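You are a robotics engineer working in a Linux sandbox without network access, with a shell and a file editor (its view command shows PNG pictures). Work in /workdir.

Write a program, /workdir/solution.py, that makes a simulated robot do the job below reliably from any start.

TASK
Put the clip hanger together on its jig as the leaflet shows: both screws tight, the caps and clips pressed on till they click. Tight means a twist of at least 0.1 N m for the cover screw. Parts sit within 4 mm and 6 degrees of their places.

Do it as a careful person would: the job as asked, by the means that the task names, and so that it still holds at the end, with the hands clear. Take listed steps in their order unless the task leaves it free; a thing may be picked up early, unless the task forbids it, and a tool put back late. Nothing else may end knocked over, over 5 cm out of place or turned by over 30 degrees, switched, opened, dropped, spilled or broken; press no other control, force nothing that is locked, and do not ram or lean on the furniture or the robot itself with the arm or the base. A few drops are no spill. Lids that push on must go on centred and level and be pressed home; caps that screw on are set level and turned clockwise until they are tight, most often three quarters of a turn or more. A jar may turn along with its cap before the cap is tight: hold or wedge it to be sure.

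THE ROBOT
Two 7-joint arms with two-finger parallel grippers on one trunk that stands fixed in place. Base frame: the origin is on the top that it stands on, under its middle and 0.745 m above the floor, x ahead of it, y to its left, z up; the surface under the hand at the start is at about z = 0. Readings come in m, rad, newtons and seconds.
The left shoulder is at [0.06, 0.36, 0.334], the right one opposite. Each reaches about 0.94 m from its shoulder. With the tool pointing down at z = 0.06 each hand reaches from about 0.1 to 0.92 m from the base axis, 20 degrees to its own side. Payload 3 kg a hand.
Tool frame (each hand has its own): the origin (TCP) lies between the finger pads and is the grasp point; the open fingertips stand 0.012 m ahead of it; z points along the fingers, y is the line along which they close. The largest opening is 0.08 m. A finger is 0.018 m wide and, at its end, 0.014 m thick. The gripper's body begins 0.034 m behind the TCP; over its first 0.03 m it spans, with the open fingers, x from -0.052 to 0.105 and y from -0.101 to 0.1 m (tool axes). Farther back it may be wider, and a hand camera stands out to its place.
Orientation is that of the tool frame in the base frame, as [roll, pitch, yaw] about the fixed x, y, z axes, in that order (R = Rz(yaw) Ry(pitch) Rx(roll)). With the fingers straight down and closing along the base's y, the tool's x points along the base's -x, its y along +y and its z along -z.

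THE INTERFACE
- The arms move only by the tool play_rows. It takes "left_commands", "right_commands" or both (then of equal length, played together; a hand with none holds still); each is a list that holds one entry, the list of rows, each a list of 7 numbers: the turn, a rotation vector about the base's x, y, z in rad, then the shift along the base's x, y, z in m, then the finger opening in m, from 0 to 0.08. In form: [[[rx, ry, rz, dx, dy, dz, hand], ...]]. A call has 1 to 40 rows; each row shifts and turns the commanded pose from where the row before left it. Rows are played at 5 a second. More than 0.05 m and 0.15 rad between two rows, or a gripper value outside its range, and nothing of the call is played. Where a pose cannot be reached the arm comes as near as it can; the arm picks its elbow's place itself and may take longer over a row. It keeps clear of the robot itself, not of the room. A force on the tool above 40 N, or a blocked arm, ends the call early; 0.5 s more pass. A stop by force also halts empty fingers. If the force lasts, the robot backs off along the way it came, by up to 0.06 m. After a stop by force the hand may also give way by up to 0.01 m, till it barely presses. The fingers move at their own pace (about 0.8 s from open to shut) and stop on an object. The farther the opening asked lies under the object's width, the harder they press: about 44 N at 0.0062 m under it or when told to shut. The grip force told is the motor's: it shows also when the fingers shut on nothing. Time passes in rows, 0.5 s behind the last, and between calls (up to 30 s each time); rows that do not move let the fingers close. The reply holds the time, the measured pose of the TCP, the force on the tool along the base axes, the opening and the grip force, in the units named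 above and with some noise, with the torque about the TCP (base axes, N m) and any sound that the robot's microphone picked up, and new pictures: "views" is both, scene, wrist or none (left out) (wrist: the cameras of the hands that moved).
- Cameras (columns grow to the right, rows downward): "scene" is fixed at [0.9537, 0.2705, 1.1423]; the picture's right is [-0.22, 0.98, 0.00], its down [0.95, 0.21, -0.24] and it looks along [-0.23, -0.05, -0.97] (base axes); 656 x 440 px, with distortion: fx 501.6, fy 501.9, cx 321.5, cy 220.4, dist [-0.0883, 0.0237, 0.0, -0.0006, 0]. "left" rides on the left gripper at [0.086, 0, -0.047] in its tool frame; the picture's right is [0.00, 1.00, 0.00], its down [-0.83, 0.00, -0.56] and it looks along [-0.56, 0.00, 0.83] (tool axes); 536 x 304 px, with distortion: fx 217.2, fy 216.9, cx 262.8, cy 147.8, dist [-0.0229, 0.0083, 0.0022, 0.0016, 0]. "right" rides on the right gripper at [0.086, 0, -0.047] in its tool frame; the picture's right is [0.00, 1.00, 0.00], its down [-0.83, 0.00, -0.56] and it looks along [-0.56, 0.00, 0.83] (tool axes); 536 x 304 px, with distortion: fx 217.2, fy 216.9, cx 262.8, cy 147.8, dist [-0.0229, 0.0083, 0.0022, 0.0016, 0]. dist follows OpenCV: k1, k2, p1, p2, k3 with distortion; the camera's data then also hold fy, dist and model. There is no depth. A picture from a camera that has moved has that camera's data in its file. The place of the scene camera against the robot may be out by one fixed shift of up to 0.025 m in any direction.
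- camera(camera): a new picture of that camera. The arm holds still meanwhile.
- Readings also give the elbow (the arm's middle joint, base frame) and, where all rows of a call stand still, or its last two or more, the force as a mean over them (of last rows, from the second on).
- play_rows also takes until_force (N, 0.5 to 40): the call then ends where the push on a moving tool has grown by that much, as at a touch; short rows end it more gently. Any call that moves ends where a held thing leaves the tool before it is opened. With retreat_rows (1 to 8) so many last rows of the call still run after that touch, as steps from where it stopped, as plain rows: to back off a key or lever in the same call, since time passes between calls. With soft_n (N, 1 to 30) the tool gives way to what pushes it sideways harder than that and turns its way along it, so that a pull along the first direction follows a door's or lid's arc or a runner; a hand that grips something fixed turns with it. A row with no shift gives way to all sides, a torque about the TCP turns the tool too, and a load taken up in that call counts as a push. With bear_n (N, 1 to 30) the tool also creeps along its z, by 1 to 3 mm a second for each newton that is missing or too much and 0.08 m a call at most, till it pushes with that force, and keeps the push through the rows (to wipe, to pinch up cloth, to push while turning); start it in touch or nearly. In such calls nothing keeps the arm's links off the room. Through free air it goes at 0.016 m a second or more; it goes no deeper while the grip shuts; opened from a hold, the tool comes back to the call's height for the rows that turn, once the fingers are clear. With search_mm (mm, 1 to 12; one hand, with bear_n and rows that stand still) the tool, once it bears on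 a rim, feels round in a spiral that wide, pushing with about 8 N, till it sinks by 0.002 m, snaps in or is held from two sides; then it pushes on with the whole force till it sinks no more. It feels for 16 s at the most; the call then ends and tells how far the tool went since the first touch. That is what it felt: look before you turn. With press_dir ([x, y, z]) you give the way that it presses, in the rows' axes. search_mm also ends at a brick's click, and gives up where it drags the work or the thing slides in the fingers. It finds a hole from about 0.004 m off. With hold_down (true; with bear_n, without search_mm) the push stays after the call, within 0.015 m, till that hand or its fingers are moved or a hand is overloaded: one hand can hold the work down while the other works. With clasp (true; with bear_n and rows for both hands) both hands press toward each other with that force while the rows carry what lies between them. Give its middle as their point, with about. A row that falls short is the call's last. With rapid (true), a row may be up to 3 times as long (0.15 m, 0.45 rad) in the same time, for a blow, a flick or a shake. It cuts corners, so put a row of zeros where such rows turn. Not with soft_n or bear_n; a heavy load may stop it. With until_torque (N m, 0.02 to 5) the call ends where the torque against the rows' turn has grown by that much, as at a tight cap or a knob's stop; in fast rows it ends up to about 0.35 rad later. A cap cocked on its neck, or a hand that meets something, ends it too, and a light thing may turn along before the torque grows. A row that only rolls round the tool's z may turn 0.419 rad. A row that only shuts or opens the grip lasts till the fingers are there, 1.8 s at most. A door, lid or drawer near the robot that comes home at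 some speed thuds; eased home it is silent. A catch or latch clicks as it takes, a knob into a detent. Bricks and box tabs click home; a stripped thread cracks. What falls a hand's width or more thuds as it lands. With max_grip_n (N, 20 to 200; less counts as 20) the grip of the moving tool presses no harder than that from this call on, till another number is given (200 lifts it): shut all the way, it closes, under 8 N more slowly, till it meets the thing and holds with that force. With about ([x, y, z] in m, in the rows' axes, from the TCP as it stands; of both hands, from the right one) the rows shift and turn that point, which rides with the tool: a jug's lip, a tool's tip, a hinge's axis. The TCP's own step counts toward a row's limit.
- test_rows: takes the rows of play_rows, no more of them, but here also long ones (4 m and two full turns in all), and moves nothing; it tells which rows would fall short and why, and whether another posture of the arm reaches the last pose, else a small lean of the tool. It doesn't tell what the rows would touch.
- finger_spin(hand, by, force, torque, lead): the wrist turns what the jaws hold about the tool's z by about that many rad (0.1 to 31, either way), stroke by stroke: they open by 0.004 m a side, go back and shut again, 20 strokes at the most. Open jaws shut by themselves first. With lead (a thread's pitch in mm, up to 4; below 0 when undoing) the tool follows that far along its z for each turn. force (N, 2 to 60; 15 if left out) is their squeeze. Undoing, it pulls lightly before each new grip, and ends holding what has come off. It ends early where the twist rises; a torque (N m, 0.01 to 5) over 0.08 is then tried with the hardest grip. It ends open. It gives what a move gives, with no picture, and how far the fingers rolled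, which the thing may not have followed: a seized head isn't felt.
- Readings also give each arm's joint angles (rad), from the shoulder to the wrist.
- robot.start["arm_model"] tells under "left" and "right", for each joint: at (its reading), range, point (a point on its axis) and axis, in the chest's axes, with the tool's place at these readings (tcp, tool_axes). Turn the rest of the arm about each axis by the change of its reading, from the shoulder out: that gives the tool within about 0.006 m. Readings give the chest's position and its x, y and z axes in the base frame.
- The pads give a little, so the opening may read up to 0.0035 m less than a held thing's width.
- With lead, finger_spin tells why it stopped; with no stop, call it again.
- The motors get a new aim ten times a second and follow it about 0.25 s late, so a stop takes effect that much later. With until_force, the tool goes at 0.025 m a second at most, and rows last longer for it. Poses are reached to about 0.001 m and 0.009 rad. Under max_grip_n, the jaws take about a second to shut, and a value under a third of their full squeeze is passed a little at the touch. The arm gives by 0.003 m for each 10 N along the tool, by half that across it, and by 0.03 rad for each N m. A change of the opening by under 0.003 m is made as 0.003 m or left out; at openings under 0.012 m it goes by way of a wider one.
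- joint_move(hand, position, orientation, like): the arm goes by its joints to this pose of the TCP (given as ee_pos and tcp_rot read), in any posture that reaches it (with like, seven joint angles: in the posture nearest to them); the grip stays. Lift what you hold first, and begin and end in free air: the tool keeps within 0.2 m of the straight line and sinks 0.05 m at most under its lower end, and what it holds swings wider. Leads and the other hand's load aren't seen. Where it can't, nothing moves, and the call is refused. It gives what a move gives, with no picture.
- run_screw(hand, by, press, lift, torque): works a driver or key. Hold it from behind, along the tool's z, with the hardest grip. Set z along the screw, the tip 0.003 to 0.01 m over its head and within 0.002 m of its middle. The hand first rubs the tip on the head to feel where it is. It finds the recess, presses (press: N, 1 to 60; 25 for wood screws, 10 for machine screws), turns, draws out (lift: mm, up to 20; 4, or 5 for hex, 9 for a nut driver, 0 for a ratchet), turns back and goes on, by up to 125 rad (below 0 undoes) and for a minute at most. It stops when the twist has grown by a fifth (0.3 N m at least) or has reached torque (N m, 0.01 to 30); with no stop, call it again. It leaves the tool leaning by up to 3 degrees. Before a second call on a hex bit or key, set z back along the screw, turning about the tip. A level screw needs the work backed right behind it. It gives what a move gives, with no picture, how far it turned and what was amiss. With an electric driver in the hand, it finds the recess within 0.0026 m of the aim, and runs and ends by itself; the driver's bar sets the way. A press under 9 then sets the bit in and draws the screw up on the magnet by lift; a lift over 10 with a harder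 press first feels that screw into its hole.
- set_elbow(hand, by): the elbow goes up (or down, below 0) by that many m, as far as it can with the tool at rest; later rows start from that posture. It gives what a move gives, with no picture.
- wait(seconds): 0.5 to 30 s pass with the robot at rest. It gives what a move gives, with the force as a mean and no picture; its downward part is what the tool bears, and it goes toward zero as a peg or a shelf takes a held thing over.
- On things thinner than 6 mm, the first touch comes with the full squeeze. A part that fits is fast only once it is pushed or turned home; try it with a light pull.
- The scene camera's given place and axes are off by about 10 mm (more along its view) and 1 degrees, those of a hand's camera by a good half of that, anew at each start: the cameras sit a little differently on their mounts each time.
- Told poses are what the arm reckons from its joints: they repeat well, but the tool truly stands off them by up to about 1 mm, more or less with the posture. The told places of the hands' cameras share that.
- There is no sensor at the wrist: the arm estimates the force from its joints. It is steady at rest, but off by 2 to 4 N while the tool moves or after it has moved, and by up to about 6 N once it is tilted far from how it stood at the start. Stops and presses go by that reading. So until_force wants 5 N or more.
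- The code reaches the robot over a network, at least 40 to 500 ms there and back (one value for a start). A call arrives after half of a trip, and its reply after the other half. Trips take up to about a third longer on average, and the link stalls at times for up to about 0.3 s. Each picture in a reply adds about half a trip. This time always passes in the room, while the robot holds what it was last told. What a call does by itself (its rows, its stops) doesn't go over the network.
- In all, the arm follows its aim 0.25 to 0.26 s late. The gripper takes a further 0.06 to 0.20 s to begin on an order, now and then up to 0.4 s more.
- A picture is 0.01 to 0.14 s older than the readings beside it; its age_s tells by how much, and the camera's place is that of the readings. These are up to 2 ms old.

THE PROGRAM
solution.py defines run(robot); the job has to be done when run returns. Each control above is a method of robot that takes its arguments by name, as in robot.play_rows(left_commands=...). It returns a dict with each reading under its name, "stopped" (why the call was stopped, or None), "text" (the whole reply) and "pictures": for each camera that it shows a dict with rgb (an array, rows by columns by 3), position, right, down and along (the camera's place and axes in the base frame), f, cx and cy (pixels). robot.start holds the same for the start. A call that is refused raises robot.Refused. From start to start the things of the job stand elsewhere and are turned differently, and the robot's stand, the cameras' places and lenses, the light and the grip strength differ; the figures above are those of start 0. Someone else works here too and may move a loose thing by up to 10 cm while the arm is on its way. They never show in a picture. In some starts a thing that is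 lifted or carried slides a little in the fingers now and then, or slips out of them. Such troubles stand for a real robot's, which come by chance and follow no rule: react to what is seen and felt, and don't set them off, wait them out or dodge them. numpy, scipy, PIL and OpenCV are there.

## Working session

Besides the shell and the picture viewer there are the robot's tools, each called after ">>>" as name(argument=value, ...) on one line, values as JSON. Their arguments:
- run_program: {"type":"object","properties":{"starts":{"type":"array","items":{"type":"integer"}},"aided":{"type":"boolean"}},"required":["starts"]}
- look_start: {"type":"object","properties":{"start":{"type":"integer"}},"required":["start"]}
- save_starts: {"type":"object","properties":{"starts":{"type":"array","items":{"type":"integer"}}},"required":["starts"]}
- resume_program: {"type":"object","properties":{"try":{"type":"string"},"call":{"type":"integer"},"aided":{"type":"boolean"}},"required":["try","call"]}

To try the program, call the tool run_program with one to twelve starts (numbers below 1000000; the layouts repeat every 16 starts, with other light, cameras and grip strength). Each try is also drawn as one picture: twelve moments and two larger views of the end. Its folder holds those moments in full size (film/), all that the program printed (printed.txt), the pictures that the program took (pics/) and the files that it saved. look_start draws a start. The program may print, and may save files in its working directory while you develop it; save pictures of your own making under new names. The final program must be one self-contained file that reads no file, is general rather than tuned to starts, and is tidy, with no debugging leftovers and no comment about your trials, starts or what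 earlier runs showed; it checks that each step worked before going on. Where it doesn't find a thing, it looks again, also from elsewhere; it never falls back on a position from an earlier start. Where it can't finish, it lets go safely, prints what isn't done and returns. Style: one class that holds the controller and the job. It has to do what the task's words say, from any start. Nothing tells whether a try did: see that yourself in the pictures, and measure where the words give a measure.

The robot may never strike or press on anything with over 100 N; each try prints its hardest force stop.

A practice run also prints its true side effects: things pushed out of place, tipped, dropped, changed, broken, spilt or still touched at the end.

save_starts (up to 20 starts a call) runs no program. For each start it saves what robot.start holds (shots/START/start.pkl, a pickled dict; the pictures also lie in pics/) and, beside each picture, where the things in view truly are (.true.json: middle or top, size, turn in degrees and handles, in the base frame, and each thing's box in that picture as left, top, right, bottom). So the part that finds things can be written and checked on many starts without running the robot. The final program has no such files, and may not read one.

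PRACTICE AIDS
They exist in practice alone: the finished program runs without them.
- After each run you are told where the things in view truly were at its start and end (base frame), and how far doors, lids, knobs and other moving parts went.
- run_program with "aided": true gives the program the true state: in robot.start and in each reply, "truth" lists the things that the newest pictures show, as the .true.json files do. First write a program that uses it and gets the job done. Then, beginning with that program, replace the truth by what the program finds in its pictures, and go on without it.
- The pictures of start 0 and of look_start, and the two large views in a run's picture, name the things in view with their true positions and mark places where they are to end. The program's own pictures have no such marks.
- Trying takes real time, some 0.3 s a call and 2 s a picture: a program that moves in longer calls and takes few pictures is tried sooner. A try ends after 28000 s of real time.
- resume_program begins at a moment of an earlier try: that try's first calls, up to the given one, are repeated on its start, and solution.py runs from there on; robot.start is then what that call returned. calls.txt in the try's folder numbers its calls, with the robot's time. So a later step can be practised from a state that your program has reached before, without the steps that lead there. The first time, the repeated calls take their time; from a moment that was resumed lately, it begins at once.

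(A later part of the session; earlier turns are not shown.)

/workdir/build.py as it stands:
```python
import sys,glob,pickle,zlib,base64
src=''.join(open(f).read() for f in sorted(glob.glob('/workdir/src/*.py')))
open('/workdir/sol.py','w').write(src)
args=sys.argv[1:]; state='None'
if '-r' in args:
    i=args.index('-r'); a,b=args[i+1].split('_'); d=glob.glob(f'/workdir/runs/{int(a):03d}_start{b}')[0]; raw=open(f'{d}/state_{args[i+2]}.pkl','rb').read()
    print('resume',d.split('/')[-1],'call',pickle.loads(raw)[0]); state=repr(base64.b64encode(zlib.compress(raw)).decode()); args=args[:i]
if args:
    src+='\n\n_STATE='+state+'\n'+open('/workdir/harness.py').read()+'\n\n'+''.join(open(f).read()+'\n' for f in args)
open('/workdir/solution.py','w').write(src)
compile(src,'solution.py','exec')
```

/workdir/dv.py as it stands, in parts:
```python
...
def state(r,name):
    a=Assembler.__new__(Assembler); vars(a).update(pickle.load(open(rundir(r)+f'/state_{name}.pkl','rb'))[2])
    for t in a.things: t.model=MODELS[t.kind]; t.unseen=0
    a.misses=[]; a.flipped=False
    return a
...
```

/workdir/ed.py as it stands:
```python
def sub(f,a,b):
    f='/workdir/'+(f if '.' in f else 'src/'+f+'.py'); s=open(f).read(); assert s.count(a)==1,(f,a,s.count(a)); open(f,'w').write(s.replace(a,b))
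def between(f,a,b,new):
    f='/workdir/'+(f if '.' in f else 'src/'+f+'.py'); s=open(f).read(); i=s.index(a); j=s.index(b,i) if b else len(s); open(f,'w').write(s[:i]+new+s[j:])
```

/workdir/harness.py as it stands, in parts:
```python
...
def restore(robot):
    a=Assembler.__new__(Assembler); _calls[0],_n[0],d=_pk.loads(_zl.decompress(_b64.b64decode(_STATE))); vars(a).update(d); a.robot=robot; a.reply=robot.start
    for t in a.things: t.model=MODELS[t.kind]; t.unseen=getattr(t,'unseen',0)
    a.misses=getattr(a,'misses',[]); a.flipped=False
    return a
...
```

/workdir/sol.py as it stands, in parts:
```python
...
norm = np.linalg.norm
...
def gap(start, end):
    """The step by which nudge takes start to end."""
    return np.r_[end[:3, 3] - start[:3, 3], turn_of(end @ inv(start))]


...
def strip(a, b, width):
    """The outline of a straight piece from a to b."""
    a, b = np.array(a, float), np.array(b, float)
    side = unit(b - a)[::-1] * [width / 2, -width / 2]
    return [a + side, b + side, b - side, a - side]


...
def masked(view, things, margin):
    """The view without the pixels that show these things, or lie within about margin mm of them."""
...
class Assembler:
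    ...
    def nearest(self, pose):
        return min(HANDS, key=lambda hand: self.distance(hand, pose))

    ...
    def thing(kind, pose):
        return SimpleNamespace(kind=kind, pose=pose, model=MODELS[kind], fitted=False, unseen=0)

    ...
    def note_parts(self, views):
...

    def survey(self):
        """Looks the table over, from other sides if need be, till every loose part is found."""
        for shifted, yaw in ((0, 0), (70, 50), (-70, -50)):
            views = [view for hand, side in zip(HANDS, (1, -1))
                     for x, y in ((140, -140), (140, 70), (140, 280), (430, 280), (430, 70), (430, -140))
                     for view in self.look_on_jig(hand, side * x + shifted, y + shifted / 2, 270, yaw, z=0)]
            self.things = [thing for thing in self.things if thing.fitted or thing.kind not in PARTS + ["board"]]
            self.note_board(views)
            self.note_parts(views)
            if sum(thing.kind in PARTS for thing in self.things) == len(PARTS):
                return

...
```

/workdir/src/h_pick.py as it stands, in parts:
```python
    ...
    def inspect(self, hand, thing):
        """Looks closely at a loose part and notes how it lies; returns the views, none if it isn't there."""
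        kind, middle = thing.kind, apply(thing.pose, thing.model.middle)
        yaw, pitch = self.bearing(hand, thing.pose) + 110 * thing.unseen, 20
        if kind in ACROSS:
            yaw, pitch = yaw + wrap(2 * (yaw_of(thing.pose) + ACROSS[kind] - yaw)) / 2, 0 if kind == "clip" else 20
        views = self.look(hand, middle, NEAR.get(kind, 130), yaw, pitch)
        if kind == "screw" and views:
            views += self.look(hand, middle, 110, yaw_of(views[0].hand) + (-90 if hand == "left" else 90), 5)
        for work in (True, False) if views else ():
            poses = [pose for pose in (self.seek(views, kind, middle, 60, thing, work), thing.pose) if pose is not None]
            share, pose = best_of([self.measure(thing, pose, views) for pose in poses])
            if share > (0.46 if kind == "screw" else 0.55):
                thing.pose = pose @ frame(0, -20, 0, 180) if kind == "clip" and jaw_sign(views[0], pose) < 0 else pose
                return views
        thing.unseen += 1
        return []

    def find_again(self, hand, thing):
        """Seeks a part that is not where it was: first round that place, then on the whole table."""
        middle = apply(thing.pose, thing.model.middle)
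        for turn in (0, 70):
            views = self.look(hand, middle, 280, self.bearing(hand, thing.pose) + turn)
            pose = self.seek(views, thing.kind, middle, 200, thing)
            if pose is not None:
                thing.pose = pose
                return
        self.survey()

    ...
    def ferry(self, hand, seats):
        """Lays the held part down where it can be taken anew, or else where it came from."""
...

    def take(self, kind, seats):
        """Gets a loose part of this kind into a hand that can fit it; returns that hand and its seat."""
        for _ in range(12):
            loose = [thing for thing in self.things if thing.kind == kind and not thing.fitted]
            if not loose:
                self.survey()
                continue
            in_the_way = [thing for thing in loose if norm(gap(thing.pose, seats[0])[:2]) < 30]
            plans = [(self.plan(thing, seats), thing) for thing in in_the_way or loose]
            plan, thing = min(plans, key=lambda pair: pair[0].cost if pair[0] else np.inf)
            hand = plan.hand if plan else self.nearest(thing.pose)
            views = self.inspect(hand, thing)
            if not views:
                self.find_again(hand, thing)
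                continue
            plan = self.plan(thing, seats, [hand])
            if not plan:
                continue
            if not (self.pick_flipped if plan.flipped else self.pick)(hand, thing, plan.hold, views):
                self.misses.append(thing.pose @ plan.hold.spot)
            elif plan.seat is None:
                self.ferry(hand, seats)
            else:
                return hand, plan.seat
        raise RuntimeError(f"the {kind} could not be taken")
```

View /workdir/v/a.png

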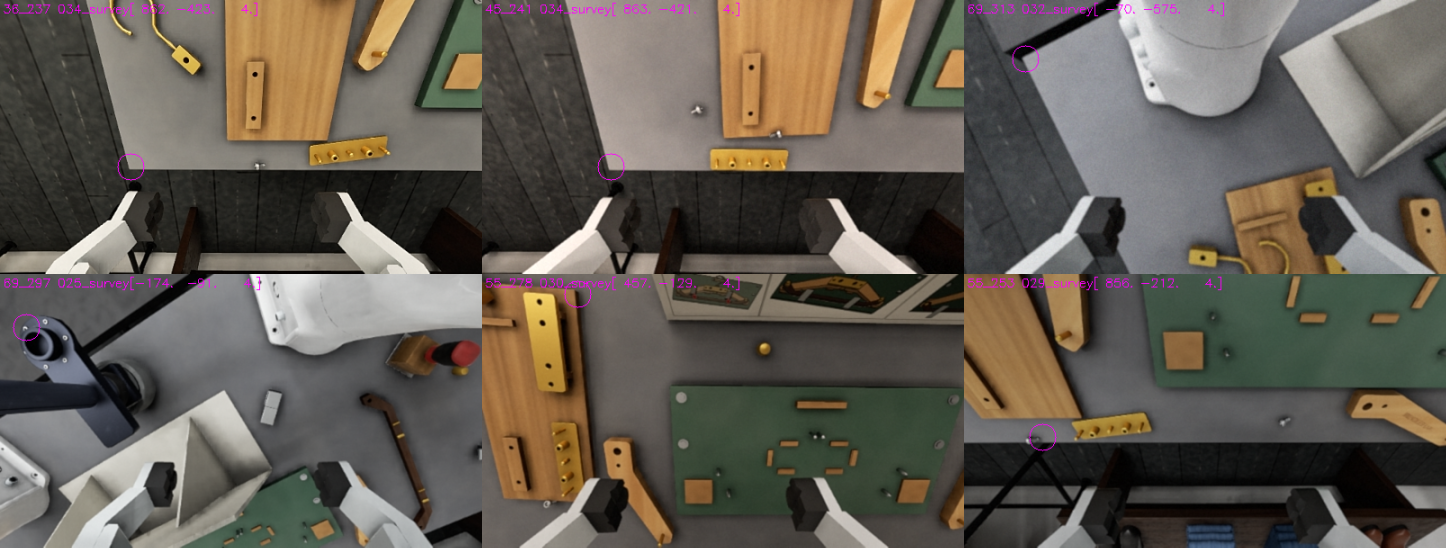

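```bash
cd /workdir && cat > t_d.py <<'E'
import glob,re,collections
C=collections.Counter()
for f in sorted(glob.glob('runs/06[5-9]_*/log.txt')+glob.glob('runs/055_*/log.txt')+glob.glob('runs/045_*/log.txt')):
    s=''
    for l in open(f):
        if l.startswith('inspect'): s+='u' if '-> []' in l else 'i'
        elif l.startswith('pick '): s+='P' if '-> True' in l else 'm'
        elif l.startswith('survey'): s+='S'
        elif l.startswith('ferry'): s+='f'
        elif l.startswith('take') or l.startswith('STEP') or l.startswith('END'):
            if s:
                C[s]+=1
                if 2*s.count('u')+s.count('m')>=3: print(f.split('/')[1],l[:20].strip(),s)
            s=''
print(C.most_common(20))
E
python3 t_d.py
```

```text
045_start241 take screw [(666.3 1 imimimiPfiPfiP
045_start242 take screw [(666.0 1 uimiPfiP
055_start278 take screw [(665.1 1 iPfiPfiPfuimuiPfiP
055_start278 END prep 127/257 yok uSiiiuSuSuSimuSimuSuS
069_start297 END prep 137/255 yok iimiimiuuuSiuuSi
[('iP', 216), ('iPfiP', 184), ('S', 36), ('iPfiPfiP', 7), ('iPiPfiP', 6), ('fiPfiP', 2), ('imiPfiP', 2), ('iPiP', 2), ('fiP', 1), ('imiPfiPfiP', 1), ('imimimiPfiPfiP', 1), ('uimiPfiP', 1), ('iPfiPfiPfiPfiPfiPfiPfiPfiPfiPfiPfiPf', 1), ('uiP', 1), ('iPfiPfiPfuimuiPfiP', 1), ('uSiiiuSuSuSimuSimuSuS', 1), ('iiiiP', 1), ('imiP', 1), ('iPuiPfiP', 1), ('iimiimiuuuSiuuSi', 1)]
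```

```bash
cd /workdir && cat > e1.py <<'E'
from ed import *
sub('f_plan','fitted=False, unseen=0)','fitted=False, failures=0)')
sub('h_pick','110 * thing.unseen, 20','55 * thing.failures, 20')
sub('h_pick','''                return views
        thing.unseen += 1
        return []
''','''                return views
        return []
''')
sub('h_pick','''        """Seeks a part that is not where it was: first round that place, then on the whole table."""''',
'''        """Seeks a part round the place where it was; returns whether it is found."""''')
sub('h_pick','''                thing.pose = pose
                return
        self.survey()
''','''                thing.pose = pose
                return True
        return False
''')
s=open('src/h_pick.py').read()
i=s.index('    def take(self, kind, seats):')
s=s[:i]+'''    def loose(self, kind):
        return [thing for thing in self.things if thing.kind == kind and not thing.fitted]

    def take(self, kind, seats):
        """Gets a loose part of this kind into a hand that can fit it; returns that hand and its seat.

        What keeps eluding the camera or the fingers may be no such part at all, so another one is sought then.
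        """
        decoys, lost = [], False
        for _ in range(20):
            doubted = [thing for thing in self.loose(kind) if thing.failures >= 4]
            if lost or doubted or not self.loose(kind):
                decoys, lost = decoys + doubted, False
                self.survey(decoys)
                if not self.loose(kind):
                    raise RuntimeError(f"the {kind} was not found")
            in_the_way = [thing for thing in self.loose(kind) if norm(gap(thing.pose, seats[0])[:2]) < 30]
            plans = [(self.plan(thing, seats), thing) for thing in in_the_way or self.loose(kind)]
            plan, thing = min(plans, key=lambda pair: pair[0].cost if pair[0] else np.inf)
            hand = plan.hand if plan else self.nearest(thing.pose)
            views = self.inspect(hand, thing)
            plan = views and self.plan(thing, seats, [hand])
            if not views:
                thing.failures += 2
                lost = not self.find_again(hand, thing)
            elif not plan:
                thing.failures += 1
            elif not (self.pick_flipped if plan.flipped else self.pick)(hand, thing, plan.hold, views):
                thing.failures += 1
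                self.misses.append(thing.pose @ plan.hold.spot)
            else:
                thing.failures = 0
                if plan.seat is not None:
                    return hand, plan.seat
                self.ferry(hand, seats)
        raise RuntimeError(f"the {kind} could not be taken")
'''
open('src/h_pick.py','w').write(s)
sub('g_survey','''    def survey(self):
        """Looks the table over, from other sides if need be, till every loose part is found."""''','''    def survey(self, decoys=()):
        """Looks the table over, from other sides if need be, till every loose part is found; decoys count last."""''')
sub('g_survey','''            self.note_parts(views)
            if sum''','''            self.note_parts([masked(view, decoys, 20) for view in views])
            self.note_parts(views)
            if sum''')
E
python3 e1.py && sed -i "s/t.unseen=0/t.failures=0/" dv.py && sed -i "s/t.unseen=getattr(t,'unseen',0)/t.failures=0/" harness.py && grep -n "unseen" src/*.py *.py | grep -v "^sol" | head; python3 build.py
```

```text
an.py:14:        elif l.startswith('inspect') and '-> []' in l: o.append('unseen@%d'%n)
e1.py:2:sub('f_plan','fitted=False, unseen=0)','fitted=False, failures=0)')
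e1.py:3:sub('h_pick','110 * thing.unseen, 20','55 * thing.failures, 20')
e1.py:5:        thing.unseen += 1
sim.py:26:    def survey(): raise RuntimeError('unseen')
```

```bash
cd /workdir && cat > e1.py <<'E'
from ed import *
sub('h_pick','''        decoys, lost = [], False
''','''        decoys = []
''')
sub('h_pick','''            if lost or doubted or not self.loose(kind):
                decoys, lost = decoys + doubted, False
''','''            if doubted or not self.loose(kind):
                decoys += doubted
''')
sub('h_pick','''                thing.failures += 2
                lost = not self.find_again(hand, thing)
''','''                thing.failures += 2 if self.find_again(hand, thing) else 4
''')
E
python3 e1.py && sed -i "s/def survey(): raise/def survey(*x): raise/" sim.py && sed -n 1,60p sim.py && python3 build.py x_dev.py -r 69_297 screw1
```

```text
# plans the whole job offline on true layouts
exec(open('dv.py').read())
import re,json,multiprocessing as mp
def world(n):
    s=pickle.load(open(f'shots/{n}/start.pkl','rb'))
    class R: start=s
    a=Assembler(R); a.ceiling=0; seen={}
    for f in glob.glob(f'shots/{n}/pics/*.true.json'):
        j=json.load(open(f)); j=j['things'] if isinstance(j,dict) else j
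        for t in j: seen[t['name'],tuple(np.round(t['centre'],2))]=t
    for k,T,p,t in true_things(list(seen.values())):
        if k=='screw': T=frame(*p[:2],8*(p[2]>8),t['yaw'])@LYING if t['tilt']>50 else frame(*p[:2],0,177)@PROPPED
        if k=='leaflet': T[2,3]=0
        if k=='hook': T[2,3]=max(T[2,3],0)+.5
        if k=='cap': T=shift(*T[:3,3])
        if k in PARTS and k!='screw' and T[2,3]<1.5 and k!='hook': T[2,3]=0
        a.things.append(TH(k,T))
    a.jig=TH('jig',frame(415,20,0,90) if n%16==9 else frame(665,170,0,90)); a.things.append(a.jig)
    return a
STEPS=[(k,(k,s,0)) for k,s in(('yoke',0),('hook',0),('right arm',1),('left arm',-1),('cover',0),('screw',1),('screw',-1),('bar',0),('cap',1),('cap',-1),('clip',1),('clip',-1))]
def job(n):
    a=world(n); out=[]
    a.inspect=lambda h,t:[1]
    def pick(h,t,hold,v): a.held[h]=SimpleNamespace(thing=t,width=hold.width,source=t.pose,pose=hold.grasp); a.aim[h]=t.pose@hold.pose; out.append(h[0]+('%d'%tilt_of(t.pose@hold.pose) if tilt_of(t.pose@hold.pose)>2 else '')); return True
    def put(h,pose): a.held[h].thing.pose=pose; a.held[h]=None
    def survey(*x): raise RuntimeError('unseen')
    a.pick_flipped=lambda *x:out.append('F') or pick(*x)
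    a.pick,a.put_down,a.survey=pick,put,survey; a.park=a.travel=lambda *x:None; a.move=lambda *x,**k:out.append('d')
    for name,part in STEPS:
        if not part: continue
        kind,side,_=part; out.append(' '+kind[:2]+':'); t0=time.time()
        try:
            place=a.place_of(kind,side); seats=[place@spin(z=y) for y in range(0,360,max(MODELS[kind].turn,30))]
            h,seat=a.take(kind,seats); t=a.held[h].thing; a.held[h]=None
        except RuntimeError as e:
            lo=[t for t in a.things if t.kind==kind and not t.fitted]
            out.append('?' if not lo else 'FAIL'+P(lo[0].pose)); seat=place
            t=lo[0] if lo else TH(kind,place)
            if not lo: a.things.append(t)
        t.pose=seat@shift(z=-5*(kind=='screw')); t.fitted=True
        if time.time()-t0>10: out.append('(%ds)'%(time.time()-t0))
    return '%d %s'%(n,''.join(out))
if __name__=='__main__' and sys.argv[0]=='sim.py':
    ns=[int(x) for x in sys.argv[1:]] or sorted(int(d.split('/')[1]) for d in glob.glob('shots/*'))
    with mp.Pool(4) as p:
        for s in p.imap(job,ns):
            if sys.argv[1:] or 'FAIL' in s or 's)' in s or max(len(re.sub(r'\d','',x)) for x in s.split())>5: print(s[:330],flush=True)
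resume 069_start297 call 392
```

>>> resume_program(try="069_start297", call=392, aided=true)

```text
start 297: the program ran to its end; ended at 1844 s after 534 calls; force stops 1, the hardest at 40 N; side effects: none; picture: runs/070_start297/film.png
truly, at the start (base frame, m): pinned yoke middle [0.461, -0.384, 0.02], turned 164.0 degrees; brass hook middle [0.294, -0.452, 0.01], turned -35.0 degrees; left hanger arm middle [0.437, -0.232, 0.017], turned 153.0 degrees; right hanger arm middle [0.475, 0.269, 0.017], turned 11.0 degrees; yoke cover middle [0.312, -0.34, 0.021], turned 164.0 degrees; cranked trouser bar middle [0.413, 0.386, 0.008], turned 179.0 degrees; cover screw middle [0.567, -0.337, 0.004], turned -158.0 degrees; domed cap middle [0.54, 0.103, 0.008], turned 58.0 degrees; trouser clip middle [0.47, 0.557, 0.007], turned 165.0 degrees; domed cap middle [0.279, 0.542, 0.008], turned 73.0 degrees; trouser clip middle [0.167, 0.211, 0.007], turned -133.0 degrees; fittings board middle [0.38, -0.401, 0.009], turned 74.0 degrees; leaflet middle [0.194, -0.058, 0.133], turned 90.0 degrees
truly, at the end (base frame, m): pinned yoke middle [0.415, 0.02, 0.024], turned 90.0 degrees; brass hook middle [0.37, 0.02, 0.023], turned 90.0 degrees; left hanger arm middle [0.443, -0.077, 0.033], turned 90.0 degrees; right hanger arm middle [0.444, 0.116, 0.033], turned 89.0 degrees; yoke cover middle [0.414, 0.02, 0.033], turned -90.0 degrees; cranked trouser bar middle [0.487, 0.019, 0.038], turned 90.0 degrees; cover screw middle [0.415, -0.004, 0.031], turned 149.0 degrees; cover screw middle [0.415, 0.044, 0.032], turned -150.0 degrees; domed cap middle [0.476, 0.185, 0.05], turned 29.0 degrees; trouser clip middle [0.513, 0.104, 0.039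], turned 89.0 degrees; domed cap middle [0.475, -0.146, 0.05], turned -18.0 degrees; trouser clip middle [0.513, -0.066, 0.039], turned 90.0 degrees; fittings board middle [0.38, -0.402, 0.009], turned 73.0 degrees; stubby screwdriver middle [0.209, 0.469, 0.052], turned -61.0 degrees; screwdriver stand middle [0.208, 0.471, 0.019], turned 123.0 degrees
The clip hanger is put together.
['secure2 924/1838'] 926 calls 1000s real
```

```bash
cd /workdir && cp -r src keep/src_070 && python3 build.py x_dev.py
```

```text
(no output)
```

>>> run_program(starts=[303,304,305,306,307,308,309,310,311,312,314,329], aided=true)

```text
start 303: the program ran to its end; ended at 1490 s after 659 calls; force stops 0; side effects: none; picture: runs/071_start303/film.png
truly, at the start (base frame, m): pinned yoke middle [0.532, -0.346, 0.012], turned 161.0 degrees; brass hook middle [0.775, -0.348, 0.005], turned -114.0 degrees; left hanger arm middle [0.809, -0.021, 0.017], turned 53.0 degrees; right hanger arm middle [0.804, 0.324, 0.017], turned -41.0 degrees; yoke cover middle [0.585, -0.165, 0.021], turned -180.0 degrees; cranked trouser bar middle [0.65, 0.52, 0.008], turned 180.0 degrees; cover screw middle [0.522, -0.089, 0.004], turned -59.0 degrees; cover screw middle [0.535, -0.05, 0.004], turned 121.0 degrees; domed cap middle [0.495, -0.017, 0.008], turned -160.0 degrees; trouser clip middle [0.764, 0.623, 0.007], turned 45.0 degrees; domed cap middle [0.831, 0.444, 0.008], turned -32.0 degrees; trouser clip middle [0.511, 0.335, 0.007], turned -178.0 degrees; fittings board middle [0.667, -0.205, 0.009], turned 90.0 degrees; stubby screwdriver middle [0.581, 0.66, 0.052], turned -122.0 degrees; screwdriver stand middle [0.583, 0.662, 0.019], turned 62.0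 degrees; leaflet middle [0.313, 0.072, 0.133], turned 87.0 degrees
truly, at the end (base frame, m): pinned yoke middle [0.665, 0.17, 0.024], turned 90.0 degrees; brass hook middle [0.621, 0.17, 0.023], turned 89.0 degrees; left hanger arm middle [0.694, 0.073, 0.033], turned 90.0 degrees; right hanger arm middle [0.693, 0.266, 0.033], turned 90.0 degrees; yoke cover middle [0.594, -0.124, 0.007], turned -179.0 degrees; cranked trouser bar middle [0.65, 0.52, 0.008], turned 180.0 degrees; cover screw middle [0.522, -0.089, 0.004], turned -59.0 degrees; cover screw middle [0.535, -0.05, 0.004], turned 121.0 degrees; domed cap middle [0.495, -0.017, 0.008], turned -160.0 degrees; trouser clip middle [0.764, 0.623, 0.007], turned 45.0 degrees; domed cap middle [0.831, 0.444, 0.008], turned -32.0 degrees; trouser clip middle [0.511, 0.335, 0.007], turned -178.0 degrees; stubby screwdriver middle [0.581, 0.66, 0.052], turned -122.0 degrees; screwdriver stand middle [0.583, 0.662, 0.019], turned 62.0 degrees
Stopped: the cover could not be taken. Not done: cover, right screw, left screw, tightening the screws, bar, right cap, left cap, pressing the caps home, right clip, left clip, checking the caps.
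['leftarm 347/744'] 659 calls 1298s real

start 304: the program ran to its end; ended at 1739 s after 798 calls; force stops 2, the hardest at 40 N; side effects: none; picture: runs/071_start304/film.png
truly, at the start (base frame, m): pinned yoke middle [0.85, -0.16, 0.012], turned 89.0 degrees; brass hook middle [0.473, -0.292, 0.005], turned 87.0 degrees; left hanger arm middle [0.822, 0.209, 0.017], turned 59.0 degrees; right hanger arm middle [0.734, 0.422, 0.017], turned 21.0 degrees; yoke cover middle [0.585, -0.165, 0.021], turned 180.0 degrees; cranked trouser bar middle [0.671, 0.536, 0.008], turned 180.0 degrees; cover screw middle [0.725, -0.074, 0.004], turned -48.0 degrees; cover screw middle [0.707, -0.266, 0.012], turned 18.0 degrees; domed cap middle [0.462, -0.112, 0.008], turned -164.0 degrees; trouser clip middle [0.631, 0.637, 0.007], turned 163.0 degrees; domed cap middle [0.505, 0.187, 0.008], turned -133.0 degrees; trouser clip middle [0.475, 0.336, 0.007], turned -39.0 degrees; leaflet middle [0.307, 0.21, 0.133], turned 95.0 degrees; fittings board middle [0.667, -0.205, 0.009], turned 90.0 degrees; stubby screwdriver middle [0.501, 0.636, 0.052], turned -77.0 degrees; screwdriver stand middle [0.5, 0.638, 0.019], turned 106.0 degrees
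truly, at the end (base frame, m): pinned yoke middle [0.665, 0.17, 0.024], turned 90.0 degrees; brass hook middle [0.62, 0.171, 0.023], turned 89.0 degrees; left hanger arm middle [0.693, 0.073, 0.033], turned 90.0 degrees; right hanger arm middle [0.694, 0.266, 0.033], turned 90.0 degrees; yoke cover middle [0.665, 0.17, 0.033], turned 90.0 degrees; cranked trouser bar middle [0.738, 0.17, 0.038], turned 90.0 degrees; cover screw middle [0.665, 0.146, 0.032], turned 71.0 degrees; cover screw middle [0.665, 0.194, 0.032], turned 26.0 degrees; domed cap middle [0.725, 0.004, 0.05], turned -133.0 degrees; trouser clip middle [0.763, 0.085, 0.039], turned 90.0 degrees; domed cap middle [0.726, 0.336, 0.05], turned -134.0 degrees; trouser clip middle [0.764, 0.255, 0.039], turned 89.0 degrees; stubby screwdriver middle [0.501, 0.636, 0.052], turned -78.0 degrees; screwdriver stand middle [0.5, 0.638, 0.019], turned 106.0 degrees
The clip hanger is put together.
['secure2 796/1732'] 798 calls 1867s real

start 305: the program ran to its end; ended at 1801 s after 896 calls; force stops 1, the hardest at 41 N; side effects: none; picture: runs/071_start305/film.png
truly, at the start (base frame, m): pinned yoke middle [0.848, -0.22, 0.012], turned 90.0 degrees; brass hook middle [0.602, -0.273, 0.011], turned -152.0 degrees; left hanger arm middle [0.672, -0.077, 0.017], turned 157.0 degrees; right hanger arm middle [0.71, 0.419, 0.017], turned 24.0 degrees; yoke cover middle [0.576, -0.158, 0.021], turned -177.0 degrees; cranked trouser bar middle [0.655, 0.533, 0.008], turned 179.0 degrees; cover screw middle [0.803, -0.189, 0.012], turned -21.0 degrees; cover screw middle [0.774, -0.292, 0.004], turned -16.0 degrees; domed cap middle [0.493, 0.114, 0.008], turned -21.0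 degrees; trouser clip middle [0.783, 0.666, 0.007], turned -168.0 degrees; domed cap middle [0.707, 0.608, 0.008], turned -143.0 degrees; trouser clip middle [0.484, 0.391, 0.007], turned -167.0 degrees; stubby screwdriver middle [0.549, 0.625, 0.052], turned -105.0 degrees; screwdriver stand middle [0.549, 0.627, 0.019], turned 78.0 degrees; fittings board middle [0.661, -0.194, 0.009], turned 93.0 degrees; leaflet middle [0.291, 0.108, 0.133], turned 89.0 degrees
truly, at the end (base frame, m): pinned yoke middle [0.665, 0.169, 0.024], turned 90.0 degrees; brass hook middle [0.62, 0.169, 0.023], turned 90.0 degrees; left hanger arm middle [0.694, 0.073, 0.033], turned 90.0 degrees; right hanger arm middle [0.693, 0.266, 0.033], turned 90.0 degrees; yoke cover middle [0.665, 0.17, 0.032], turned 90.0 degrees; cranked trouser bar middle [0.737, 0.169, 0.038], turned 90.0 degrees; cover screw middle [0.665, 0.145, 0.032], turned 73.0 degrees; cover screw middle [0.665, 0.193, 0.031], turned 60.0 degrees; domed cap middle [0.725, 0.335, 0.05], turned -21.0 degrees; trouser clip middle [0.763, 0.084, 0.039], turned 90.0 degrees; domed cap middle [0.725, 0.003, 0.05], turned -175.0 degrees; trouser clip middle [0.762, 0.254, 0.039], turned 90.0 degrees; stubby screwdriver middle [0.549, 0.625, 0.052], turned -106.0 degrees; screwdriver stand middle [0.549, 0.627, 0.019], turned 78.0 degrees
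The clip hanger is put together.
['secure2 894/1794'] 896 calls 2009s real

start 306: the program ran to its end; ended at 2563 s after 1228 calls; force stops 0; side effects: none; picture: runs/071_start306/film.png
truly, at the start (base frame, m): pinned yoke middle [0.74, -0.165, 0.02], turned -180.0 degrees; brass hook middle [0.784, -0.252, 0.017], turned 97.0 degrees; left hanger arm middle [0.736, -0.052, 0.017], turned -18.0 degrees; right hanger arm middle [0.711, 0.421, 0.017], turned -7.0 degrees; yoke cover middle [0.585, -0.165, 0.021], turned -180.0 degrees; cranked trouser bar middle [0.601, 0.532, 0.008], turned 177.0 degrees; cover screw middle [0.821, -0.154, 0.004], turned 8.0 degrees; domed cap middle [0.516, -0.005, 0.008], turned -47.0 degrees; trouser clip middle [0.761, 0.613, 0.007], turned 175.0 degrees; domed cap middle [0.702, 0.602, 0.008], turned -30.0 degrees; trouser clip middle [0.697, 0.68, 0.007], turned 177.0 degrees; fittings board middle [0.668, -0.205, 0.009], turned 90.0 degrees; stubby screwdriver middle [0.563, 0.639, 0.052], turned -93.0 degrees; screwdriver stand middle [0.563, 0.641, 0.019], turned 91.0 degrees; leaflet middle [0.326, 0.165, 0.133], turned 94.0 degrees
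truly, at the end (base frame, m): pinned yoke middle [0.665, 0.17, 0.024], turned -90.0 degrees; brass hook middle [0.621, 0.17, 0.023], turned 90.0 degrees; left hanger arm middle [0.694, 0.074, 0.033], turned 90.0 degrees; right hanger arm middle [0.694, 0.267, 0.033], turned 90.0 degrees; yoke cover middle [0.666, 0.17, 0.032], turned -90.0 degrees; cranked trouser bar middle [0.738, 0.17, 0.038], turned 90.0 degrees; cover screw middle [0.665, 0.146, 0.031], turned 151.0 degrees; cover screw middle [0.665, 0.194, 0.031], turned -40.0 degrees; domed cap middle [0.725, 0.336, 0.05], turned 162.0 degrees; trouser clip middle [0.761, 0.613, 0.007], turned 175.0 degrees; domed cap middle [0.702, 0.602, 0.008], turned -30.0 degrees; trouser clip middle [0.697, 0.68, 0.007], turned 177.0 degrees; stubby screwdriver middle [0.563, 0.639, 0.052], turned -93.0 degrees; screwdriver stand middle [0.563, 0.641, 0.019], turned 91.0 degrees
Stopped: call limit. Not done: left cap, pressing the caps home, right clip, left clip, checking the caps.
['cap1 1225/2554'] 1228 calls 2370s real

start 307: the program ran to its end; ended at 2061 s after 1002 calls; force stops 2, the hardest at 41 N; side effects: none; picture: runs/071_start307/film.png
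truly, at the start (base frame, m): pinned yoke middle [0.712, -0.198, 0.02], turned 167.0 degrees; brass hook middle [0.576, -0.331, 0.009], turned 143.0 degrees; left hanger arm middle [0.676, -0.074, 0.017], turned 157.0 degrees; right hanger arm middle [0.83, 0.252, 0.017], turned -73.0 degrees; yoke cover middle [0.561, -0.164, 0.021], turned 167.0 degrees; cranked trouser bar middle [0.8, 0.561, 0.008], turned 95.0 degrees; cover screw middle [0.827, -0.008, 0.004], turned -30.0 degrees; cover screw middle [0.771, -0.353, 0.004], turned 156.0 degrees; domed cap middle [0.828, -0.087, 0.008], turned -28.0 degrees; trouser clip middle [0.565, 0.453, 0.007], turned -178.0 degrees; domed cap middle [0.524, 0.508, 0.008], turned -52.0 degrees; trouser clip middle [0.59, 0.6, 0.007], turned 4.0 degrees; fittings board middle [0.633, -0.221, 0.009], turned 77.0 degrees; stubby screwdriver middle [0.417, 0.589, 0.052], turned -104.0 degrees; screwdriver stand middle [0.418, 0.591, 0.019], turned 79.0 degrees; leaflet middle [0.368, 0.149, 0.133], turned 106.0 degrees
truly, at the end (base frame, m): pinned yoke middle [0.665, 0.17, 0.024], turned 90.0 degrees; brass hook middle [0.62, 0.17, 0.023], turned 90.0 degrees; left hanger arm middle [0.694, 0.074, 0.033], turned 90.0 degrees; right hanger arm middle [0.694, 0.266, 0.033], turned 90.0 degrees; yoke cover middle [0.665, 0.17, 0.032], turned 90.0 degrees; cranked trouser bar middle [0.738, 0.171, 0.038], turned 90.0 degrees; cover screw middle [0.665, 0.146, 0.031], turned 93.0 degrees; cover screw middle [0.665, 0.194, 0.031], turned 137.0 degrees; domed cap middle [0.726, 0.004, 0.05], turned -31.0 degrees; trouser clip middle [0.763, 0.256, 0.039], turned 90.0 degrees; domed cap middle [0.725, 0.336, 0.05], turned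 -55.0 degrees; trouser clip middle [0.763, 0.086, 0.039], turned 90.0 degrees; stubby screwdriver middle [0.417, 0.589, 0.052], turned -104.0 degrees; screwdriver stand middle [0.418, 0.591, 0.019], turned 79.0 degrees
The clip hanger is put together.
['secure2 1000/2053'] 1002 calls 2287s real

start 308: the program ran to its end; ended at 1997 s after 913 calls; force stops 1, the hardest at 40 N; side effects: none; picture: runs/071_start308/film.png
truly, at the start (base frame, m): pinned yoke middle [0.788, -0.081, 0.012], turned 18.0 degrees; brass hook middle [0.603, -0.342, 0.005], turned -151.0 degrees; left hanger arm middle [0.824, 0.09, 0.017], turned -94.0 degrees; right hanger arm middle [0.723, 0.435, 0.017], turned 14.0 degrees; yoke cover middle [0.585, -0.165, 0.021], turned 180.0 degrees; cranked trouser bar middle [0.65, 0.519, 0.008], turned 180.0 degrees; cover screw middle [0.582, -0.06, 0.004], turned -54.0 degrees; cover screw middle [0.684, -0.16, 0.012], turned -58.0 degrees; domed cap middle [0.687, -0.065, 0.008], turned -89.0 degrees; trouser clip middle [0.359, 0.377, 0.007], turned -28.0 degrees; domed cap middle [0.596, 0.418, 0.008], turned 148.0 degrees; trouser clip middle [0.719, 0.703, 0.007], turned 59.0 degrees; leaflet middle [0.308, 0.056, 0.133], turned 88.0 degrees; fittings board middle [0.667, -0.205, 0.009], turned 90.0 degrees; stubby screwdriver middle [0.667, 0.6, 0.052], turned -65.0 degrees; screwdriver stand middle [0.667, 0.603, 0.019], turned 119.0 degrees
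truly, at the end (base frame, m): pinned yoke middle [0.665, 0.169, 0.024], turned 90.0 degrees; brass hook middle [0.62, 0.169, 0.023], turned 90.0 degrees; left hanger arm middle [0.694, 0.073, 0.033], turned 91.0 degrees; right hanger arm middle [0.693, 0.266, 0.033], turned 90.0 degrees; yoke cover middle [0.665, 0.17, 0.032], turned 90.0 degrees; cranked trouser bar middle [0.738, 0.169, 0.038], turned 90.0 degrees; cover screw middle [0.665, 0.193, 0.031], turned 157.0 degrees; cover screw middle [0.665, 0.145, 0.032], turned 106.0 degrees; domed cap middle [0.726, 0.004, 0.05], turned -88.0 degrees; trouser clip middle [0.763, 0.085, 0.039], turned 90.0 degrees; domed cap middle [0.725, 0.336, 0.05], turned 158.0 degrees; trouser clip middle [0.763, 0.254, 0.039], turned 90.0 degrees; stubby screwdriver middle [0.668, 0.6, 0.052], turned -65.0 degrees; screwdriver stand middle [0.667, 0.603, 0.019], turned 119.0 degrees
The clip hanger is put together.
['secure2 911/1991'] 913 calls 2220s real

start 309: the program ran to its end; ended at 2294 s after 1016 calls; force stops 3, the hardest at 41 N; side effects: none; picture: runs/071_start309/film.png
truly, at the start (base frame, m): pinned yoke middle [0.703, -0.14, 0.02], turned -178.0 degrees; brass hook middle [0.744, -0.346, 0.005], turned 142.0 degrees; left hanger arm middle [0.797, 0.039, 0.017], turned 70.0 degrees; right hanger arm middle [0.735, 0.406, 0.017], turned 14.0 degrees; yoke cover middle [0.548, -0.145, 0.021], turned -178.0 degrees; cranked trouser bar middle [0.65, 0.52, 0.008], turned 180.0 degrees; cover screw middle [0.835, -0.176, 0.004], turned -62.0 degrees; cover screw middle [0.744, -0.258, 0.004], turned -106.0 degrees; domed cap middle [0.414, -0.038, 0.008], turned -111.0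 degrees; trouser clip middle [0.748, 0.63, 0.007], turned -72.0 degrees; domed cap middle [0.467, 0.296, 0.008], turned -38.0 degrees; trouser clip middle [0.59, 0.629, 0.007], turned -63.0 degrees; leaflet middle [0.31, 0.223, 0.133], turned 90.0 degrees; fittings board middle [0.632, -0.183, 0.009], turned 92.0 degrees; stubby screwdriver middle [0.451, 0.591, 0.052], turned -85.0 degrees; screwdriver stand middle [0.452, 0.593, 0.019], turned 98.0 degrees
truly, at the end (base frame, m): pinned yoke middle [0.665, 0.17, 0.024], turned 90.0 degrees; brass hook middle [0.621, 0.17, 0.023], turned 90.0 degrees; left hanger arm middle [0.694, 0.073, 0.033], turned 90.0 degrees; right hanger arm middle [0.694, 0.266, 0.033], turned 90.0 degrees; yoke cover middle [0.666, 0.17, 0.033], turned 90.0 degrees; cranked trouser bar middle [0.738, 0.17, 0.038], turned 90.0 degrees; cover screw middle [0.665, 0.194, 0.032], turned 56.0 degrees; cover screw middle [0.665, 0.146, 0.032], turned -65.0 degrees; domed cap middle [0.726, 0.004, 0.05], turned -172.0 degrees; trouser clip middle [0.764, 0.255, 0.039], turned 90.0 degrees; domed cap middle [0.726, 0.336, 0.05], turned -67.0 degrees; trouser clip middle [0.764, 0.085, 0.039], turned 90.0 degrees; stubby screwdriver middle [0.452, 0.591, 0.052], turned -86.0 degrees; screwdriver stand middle [0.452, 0.593, 0.019], turned 98.0 degrees
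The clip hanger is put together.
['secure2 1014/2285'] 1016 calls 2519s real

start 310: the program ran to its end; ended at 1883 s after 877 calls; force stops 0; side effects: none; picture: runs/071_start310/film.png
truly, at the start (base frame, m): pinned yoke middle [0.67, -0.174, 0.02], turned 177.0 degrees; brass hook middle [0.415, -0.261, 0.01], turned 121.0 degrees; left hanger arm middle [0.73, -0.077, 0.017], turned 177.0 degrees; right hanger arm middle [0.697, 0.425, 0.017], turned 18.0 degrees; yoke cover middle [0.516, -0.165, 0.021], turned 177.0 degrees; cranked trouser bar middle [0.559, 0.531, 0.008], turned -179.0 degrees; cover screw middle [0.672, -0.365, 0.004], turned -49.0 degrees; cover screw middle [0.747, -0.219, 0.008], turned 15.0 degrees; domed cap middle [0.519, 0.094, 0.008], turned -150.0 degrees; trouser clip middle [0.698, 0.673, 0.007], turned -139.0 degrees; domed cap middle [0.555, 0.403, 0.008], turned 79.0 degrees; trouser clip middle [0.706, 0.592, 0.007], turned 80.0 degrees; leaflet middle [0.389, 0.185, 0.133], turned 90.0 degrees; fittings board middle [0.596, -0.21, 0.009], turned 87.0 degrees; stubby screwdriver middle [0.498, 0.632, 0.052], turned -96.0 degrees
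truly, at the end (base frame, m): pinned yoke middle [0.665, 0.17, 0.024], turned 90.0 degrees; brass hook middle [0.621, 0.169, 0.023], turned 91.0 degrees; left hanger arm middle [0.694, 0.073, 0.033], turned 90.0 degrees; right hanger arm middle [0.694, 0.266, 0.033], turned 90.0 degrees; yoke cover middle [0.666, 0.17, 0.033], turned -90.0 degrees; cranked trouser bar middle [0.737, 0.169, 0.038], turned 90.0 degrees; cover screw middle [0.665, 0.194, 0.032], turned 29.0 degrees; cover screw middle [0.665, 0.146, 0.032], turned 58.0 degrees; domed cap middle [0.725, 0.004, 0.05], turned 149.0 degrees; trouser clip middle [0.763, 0.084, 0.039], turned 90.0 degrees; domed cap middle [0.726, 0.336, 0.05], turned 21.0 degrees; trouser clip middle [0.763, 0.254, 0.039], turned 90.0 degrees; stubby screwdriver middle [0.498, 0.632, 0.052], turned -96.0 degrees; screwdriver stand middle [0.498, 0.634, 0.019], turned 88.0 degrees; fittings board middle [0.596, -0.209, 0.009], turned 87.0 degrees
The clip hanger is put together.
['secure2 875/1876'] 877 calls 2165s real

start 311: the program ran to its end; ended at 1972 s after 925 calls; force stops 2, the hardest at 40 N; side effects: none; picture: runs/071_start311/film.png
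truly, at the start (base frame, m): pinned yoke middle [0.707, -0.36, 0.012], turned -149.0 degrees; brass hook middle [0.438, -0.097, 0.005], turned -159.0 degrees; left hanger arm middle [0.676, -0.073, 0.017], turned 158.0 degrees; right hanger arm middle [0.72, 0.417, 0.017], turned 27.0 degrees; yoke cover middle [0.574, -0.145, 0.021], turned 177.0 degrees; cranked trouser bar middle [0.655, 0.53, 0.008], turned -179.0 degrees; cover screw middle [0.839, -0.152, 0.004], turned 103.0 degrees; cover screw middle [0.843, 0.003, 0.004], turned -34.0 degrees; domed cap middle [0.526, 0.014, 0.008], turned 72.0 degrees; trouser clip middle [0.731, 0.627, 0.007], turned 31.0 degrees; domed cap middle [0.826, 0.202, 0.008], turned -17.0 degrees; trouser clip middle [0.567, 0.423, 0.007], turned -46.0 degrees; leaflet middle [0.307, 0.201, 0.133], turned 92.0 degrees; fittings board middle [0.654, -0.19, 0.009], turned 87.0 degrees; stubby screwdriver middle [0.618, 0.616, 0.052], turned -129.0 degrees; screwdriver stand middle [0.62, 0.618, 0.019], turned 54.0 degrees
truly, at the end (base frame, m): pinned yoke middle [0.665, 0.169, 0.024], turned -90.0 degrees; brass hook middle [0.62, 0.17, 0.023], turned 89.0 degrees; left hanger arm middle [0.694, 0.073, 0.033], turned 90.0 degrees; right hanger arm middle [0.694, 0.266, 0.033], turned 90.0 degrees; yoke cover middle [0.666, 0.169, 0.033], turned -90.0 degrees; cranked trouser bar middle [0.738, 0.169, 0.038], turned 90.0 degrees; cover screw middle [0.665, 0.193, 0.032], turned 33.0 degrees; cover screw middle [0.665, 0.145, 0.032], turned -96.0 degrees; domed cap middle [0.726, 0.335, 0.05], turned 71.0 degrees; trouser clip middle [0.763, 0.084, 0.039], turned 90.0 degrees; domed cap middle [0.726, 0.003, 0.05],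 turned -52.0 degrees; trouser clip middle [0.763, 0.254, 0.039], turned 90.0 degrees; stubby screwdriver middle [0.619, 0.616, 0.052], turned -130.0 degrees; screwdriver stand middle [0.62, 0.618, 0.019], turned 54.0 degrees
The clip hanger is put together.
['secure2 923/1964'] 925 calls 2181s real

start 312: the program ran to its end; ended at 1946 s after 877 calls; force stops 2, the hardest at 40 N; side effects: none; picture: runs/071_start312/film.png
truly, at the start (base frame, m): pinned yoke middle [0.797, -0.156, 0.02], turned -101.0 degrees; brass hook middle [0.482, -0.006, 0.005], turned -177.0 degrees; left hanger arm middle [0.802, 0.04, 0.017], turned 62.0 degrees; right hanger arm middle [0.701, 0.416, 0.017], turned 27.0 degrees; yoke cover middle [0.585, -0.165, 0.021], turned 180.0 degrees; cranked trouser bar middle [0.65, 0.519, 0.008], turned 180.0 degrees; cover screw middle [0.734, -0.303, 0.004], turned 90.0 degrees; cover screw middle [0.555, -0.077, 0.004], turned 15.0 degrees; domed cap middle [0.627, -0.328, 0.008], turned 13.0 degrees; trouser clip middle [0.683, 0.6, 0.007], turned 132.0 degrees; domed cap middle [0.437, 0.387, 0.008], turned -28.0 degrees; trouser clip middle [0.559, 0.69, 0.007], turned 47.0 degrees; fittings board middle [0.667, -0.205, 0.009], turned 90.0 degrees; stubby screwdriver middle [0.479, 0.603, 0.052], turned -91.0 degrees; leaflet middle [0.298, 0.218, 0.133], turned 87.0 degrees; screwdriver stand middle [0.479, 0.605, 0.019], turned 92.0 degrees
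truly, at the end (base frame, m): pinned yoke middle [0.665, 0.17, 0.024], turned -90.0 degrees; brass hook middle [0.62, 0.17, 0.023], turned 90.0 degrees; left hanger arm middle [0.694, 0.073, 0.033], turned 90.0 degrees; right hanger arm middle [0.694, 0.266, 0.033], turned 90.0 degrees; yoke cover middle [0.665, 0.17, 0.032], turned 90.0 degrees; cranked trouser bar middle [0.738, 0.17, 0.038], turned 90.0 degrees; cover screw middle [0.665, 0.146, 0.032], turned 56.0 degrees; cover screw middle [0.665, 0.194, 0.031], turned 134.0 degrees; domed cap middle [0.726, 0.336, 0.05], turned -163.0 degrees; trouser clip middle [0.763, 0.085, 0.039], turned 91.0 degrees; domed cap middle [0.726, 0.004, 0.05], turned 122.0 degrees; trouser clip middle [0.764, 0.255, 0.039], turned 90.0 degrees; stubby screwdriver middle [0.479, 0.603, 0.052], turned -92.0 degrees; screwdriver stand middle [0.479, 0.605, 0.019], turned 92.0 degrees
The clip hanger is put together.
['secure2 876/1941'] 877 calls 2200s real

start 314: the program ran to its end; ended at 2027 s after 885 calls; force stops 0; side effects: none; picture: runs/071_start314/film.png
truly, at the start (base frame, m): pinned yoke middle [0.658, -0.159, 0.02], turned 176.0 degrees; brass hook middle [0.524, -0.315, 0.005], turned 103.0 degrees; left hanger arm middle [0.808, 0.026, 0.017], turned 69.0 degrees; right hanger arm middle [0.683, 0.427, 0.017], turned 178.0 degrees; yoke cover middle [0.503, -0.149, 0.021], turned 176.0 degrees; cranked trouser bar middle [0.645, 0.518, 0.008], turned -179.0 degrees; cover screw middle [0.797, -0.215, 0.004], turned 6.0 degrees; cover screw middle [0.523, -0.213, 0.012], turned -106.0 degrees; domed cap middle [0.496, 0.203, 0.008], turned 111.0 degrees; trouser clip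 middle [0.777, 0.592, 0.007], turned -82.0 degrees; domed cap middle [0.562, 0.415, 0.008], turned 52.0 degrees; trouser clip middle [0.495, 0.299, 0.007], turned -174.0 degrees; fittings board middle [0.583, -0.194, 0.009], turned 86.0 degrees; stubby screwdriver middle [0.524, 0.632, 0.052], turned -62.0 degrees; screwdriver stand middle [0.523, 0.634, 0.019], turned 121.0 degrees; leaflet middle [0.304, 0.168, 0.133], turned 90.0 degrees
truly, at the end (base frame, m): pinned yoke middle [0.665, 0.17, 0.024], turned 90.0 degrees; brass hook middle [0.62, 0.169, 0.023], turned 91.0 degrees; left hanger arm middle [0.694, 0.073, 0.033], turned 90.0 degrees; right hanger arm middle [0.694, 0.266, 0.033], turned 90.0 degrees; yoke cover middle [0.665, 0.169, 0.032], turned -90.0 degrees; cranked trouser bar middle [0.737, 0.169, 0.038], turned 90.0 degrees; cover screw middle [0.665, 0.146, 0.031], turned -5.0 degrees; cover screw middle [0.665, 0.194, 0.031], turned 7.0 degrees; domed cap middle [0.725, 0.335, 0.05], turned 80.0 degrees; trouser clip middle [0.763, 0.084, 0.039], turned 90.0 degrees; domed cap middle [0.725, 0.003, 0.05], turned 25.0 degrees; trouser clip middle [0.763, 0.254, 0.039], turned 90.0 degrees; stubby screwdriver middle [0.524, 0.632, 0.052], turned -63.0 degrees; screwdriver stand middle [0.523, 0.634, 0.019], turned 121.0 degrees
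The clip hanger is put together.
['secure2 883/2020'] 885 calls 2289s real

start 329: the program ran to its end; ended at 2082 s after 964 calls; force stops 2, the hardest at 41 N; side effects: none; picture: runs/071_start329/film.png
truly, at the start (base frame, m): pinned yoke middle [0.461, -0.384, 0.02], turned 164.0 degrees; brass hook middle [0.294, -0.452, 0.01], turned -35.0 degrees; left hanger arm middle [0.437, -0.232, 0.017], turned 153.0 degrees; right hanger arm middle [0.475, 0.269, 0.017], turned 11.0 degrees; yoke cover middle [0.312, -0.34, 0.021], turned 164.0 degrees; cranked trouser bar middle [0.413, 0.386, 0.008], turned 179.0 degrees; cover screw middle [0.374, -0.428, 0.012], turned 42.0 degrees; cover screw middle [0.567, -0.337, 0.004], turned -158.0 degrees; domed cap middle [0.54, 0.103, 0.008], turned 58.0 degrees; trouser clip middle [0.47, 0.557, 0.007], turned 165.0 degrees; fittings board middle [0.38, -0.401, 0.009], turned 74.0 degrees
truly, at the end (base frame, m): pinned yoke middle [0.415, 0.02, 0.024], turned -90.0 degrees; brass hook middle [0.37, 0.021, 0.023], turned 90.0 degrees; left hanger arm middle [0.443, -0.076, 0.033], turned 90.0 degrees; right hanger arm middle [0.444, 0.117, 0.033], turned 90.0 degrees; yoke cover middle [0.415, 0.02, 0.033], turned -91.0 degrees; cranked trouser bar middle [0.487, 0.021, 0.038], turned 90.0 degrees; cover screw middle [0.415, -0.004, 0.031], turned 177.0 degrees; cover screw middle [0.415, 0.044, 0.031], turned 160.0 degrees; domed cap middle [0.475, 0.186, 0.05], turned 29.0 degrees; trouser clip middle [0.513, 0.106, 0.039], turned 90.0 degrees; domed cap middle [0.475, -0.146, 0.05], turned -18.0 degrees; trouser clip middle [0.512, -0.064, 0.039], turned 90.0 degrees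; fittings board middle [0.378, -0.405, 0.009], turned 72.0 degrees; stubby screwdriver middle [0.209, 0.469, 0.052], turned -61.0 degrees; screwdriver stand middle [0.208, 0.471, 0.019], turned 123.0 degrees
The clip hanger is put together.
['secure2 962/2075'] 964 calls 2280s real
```

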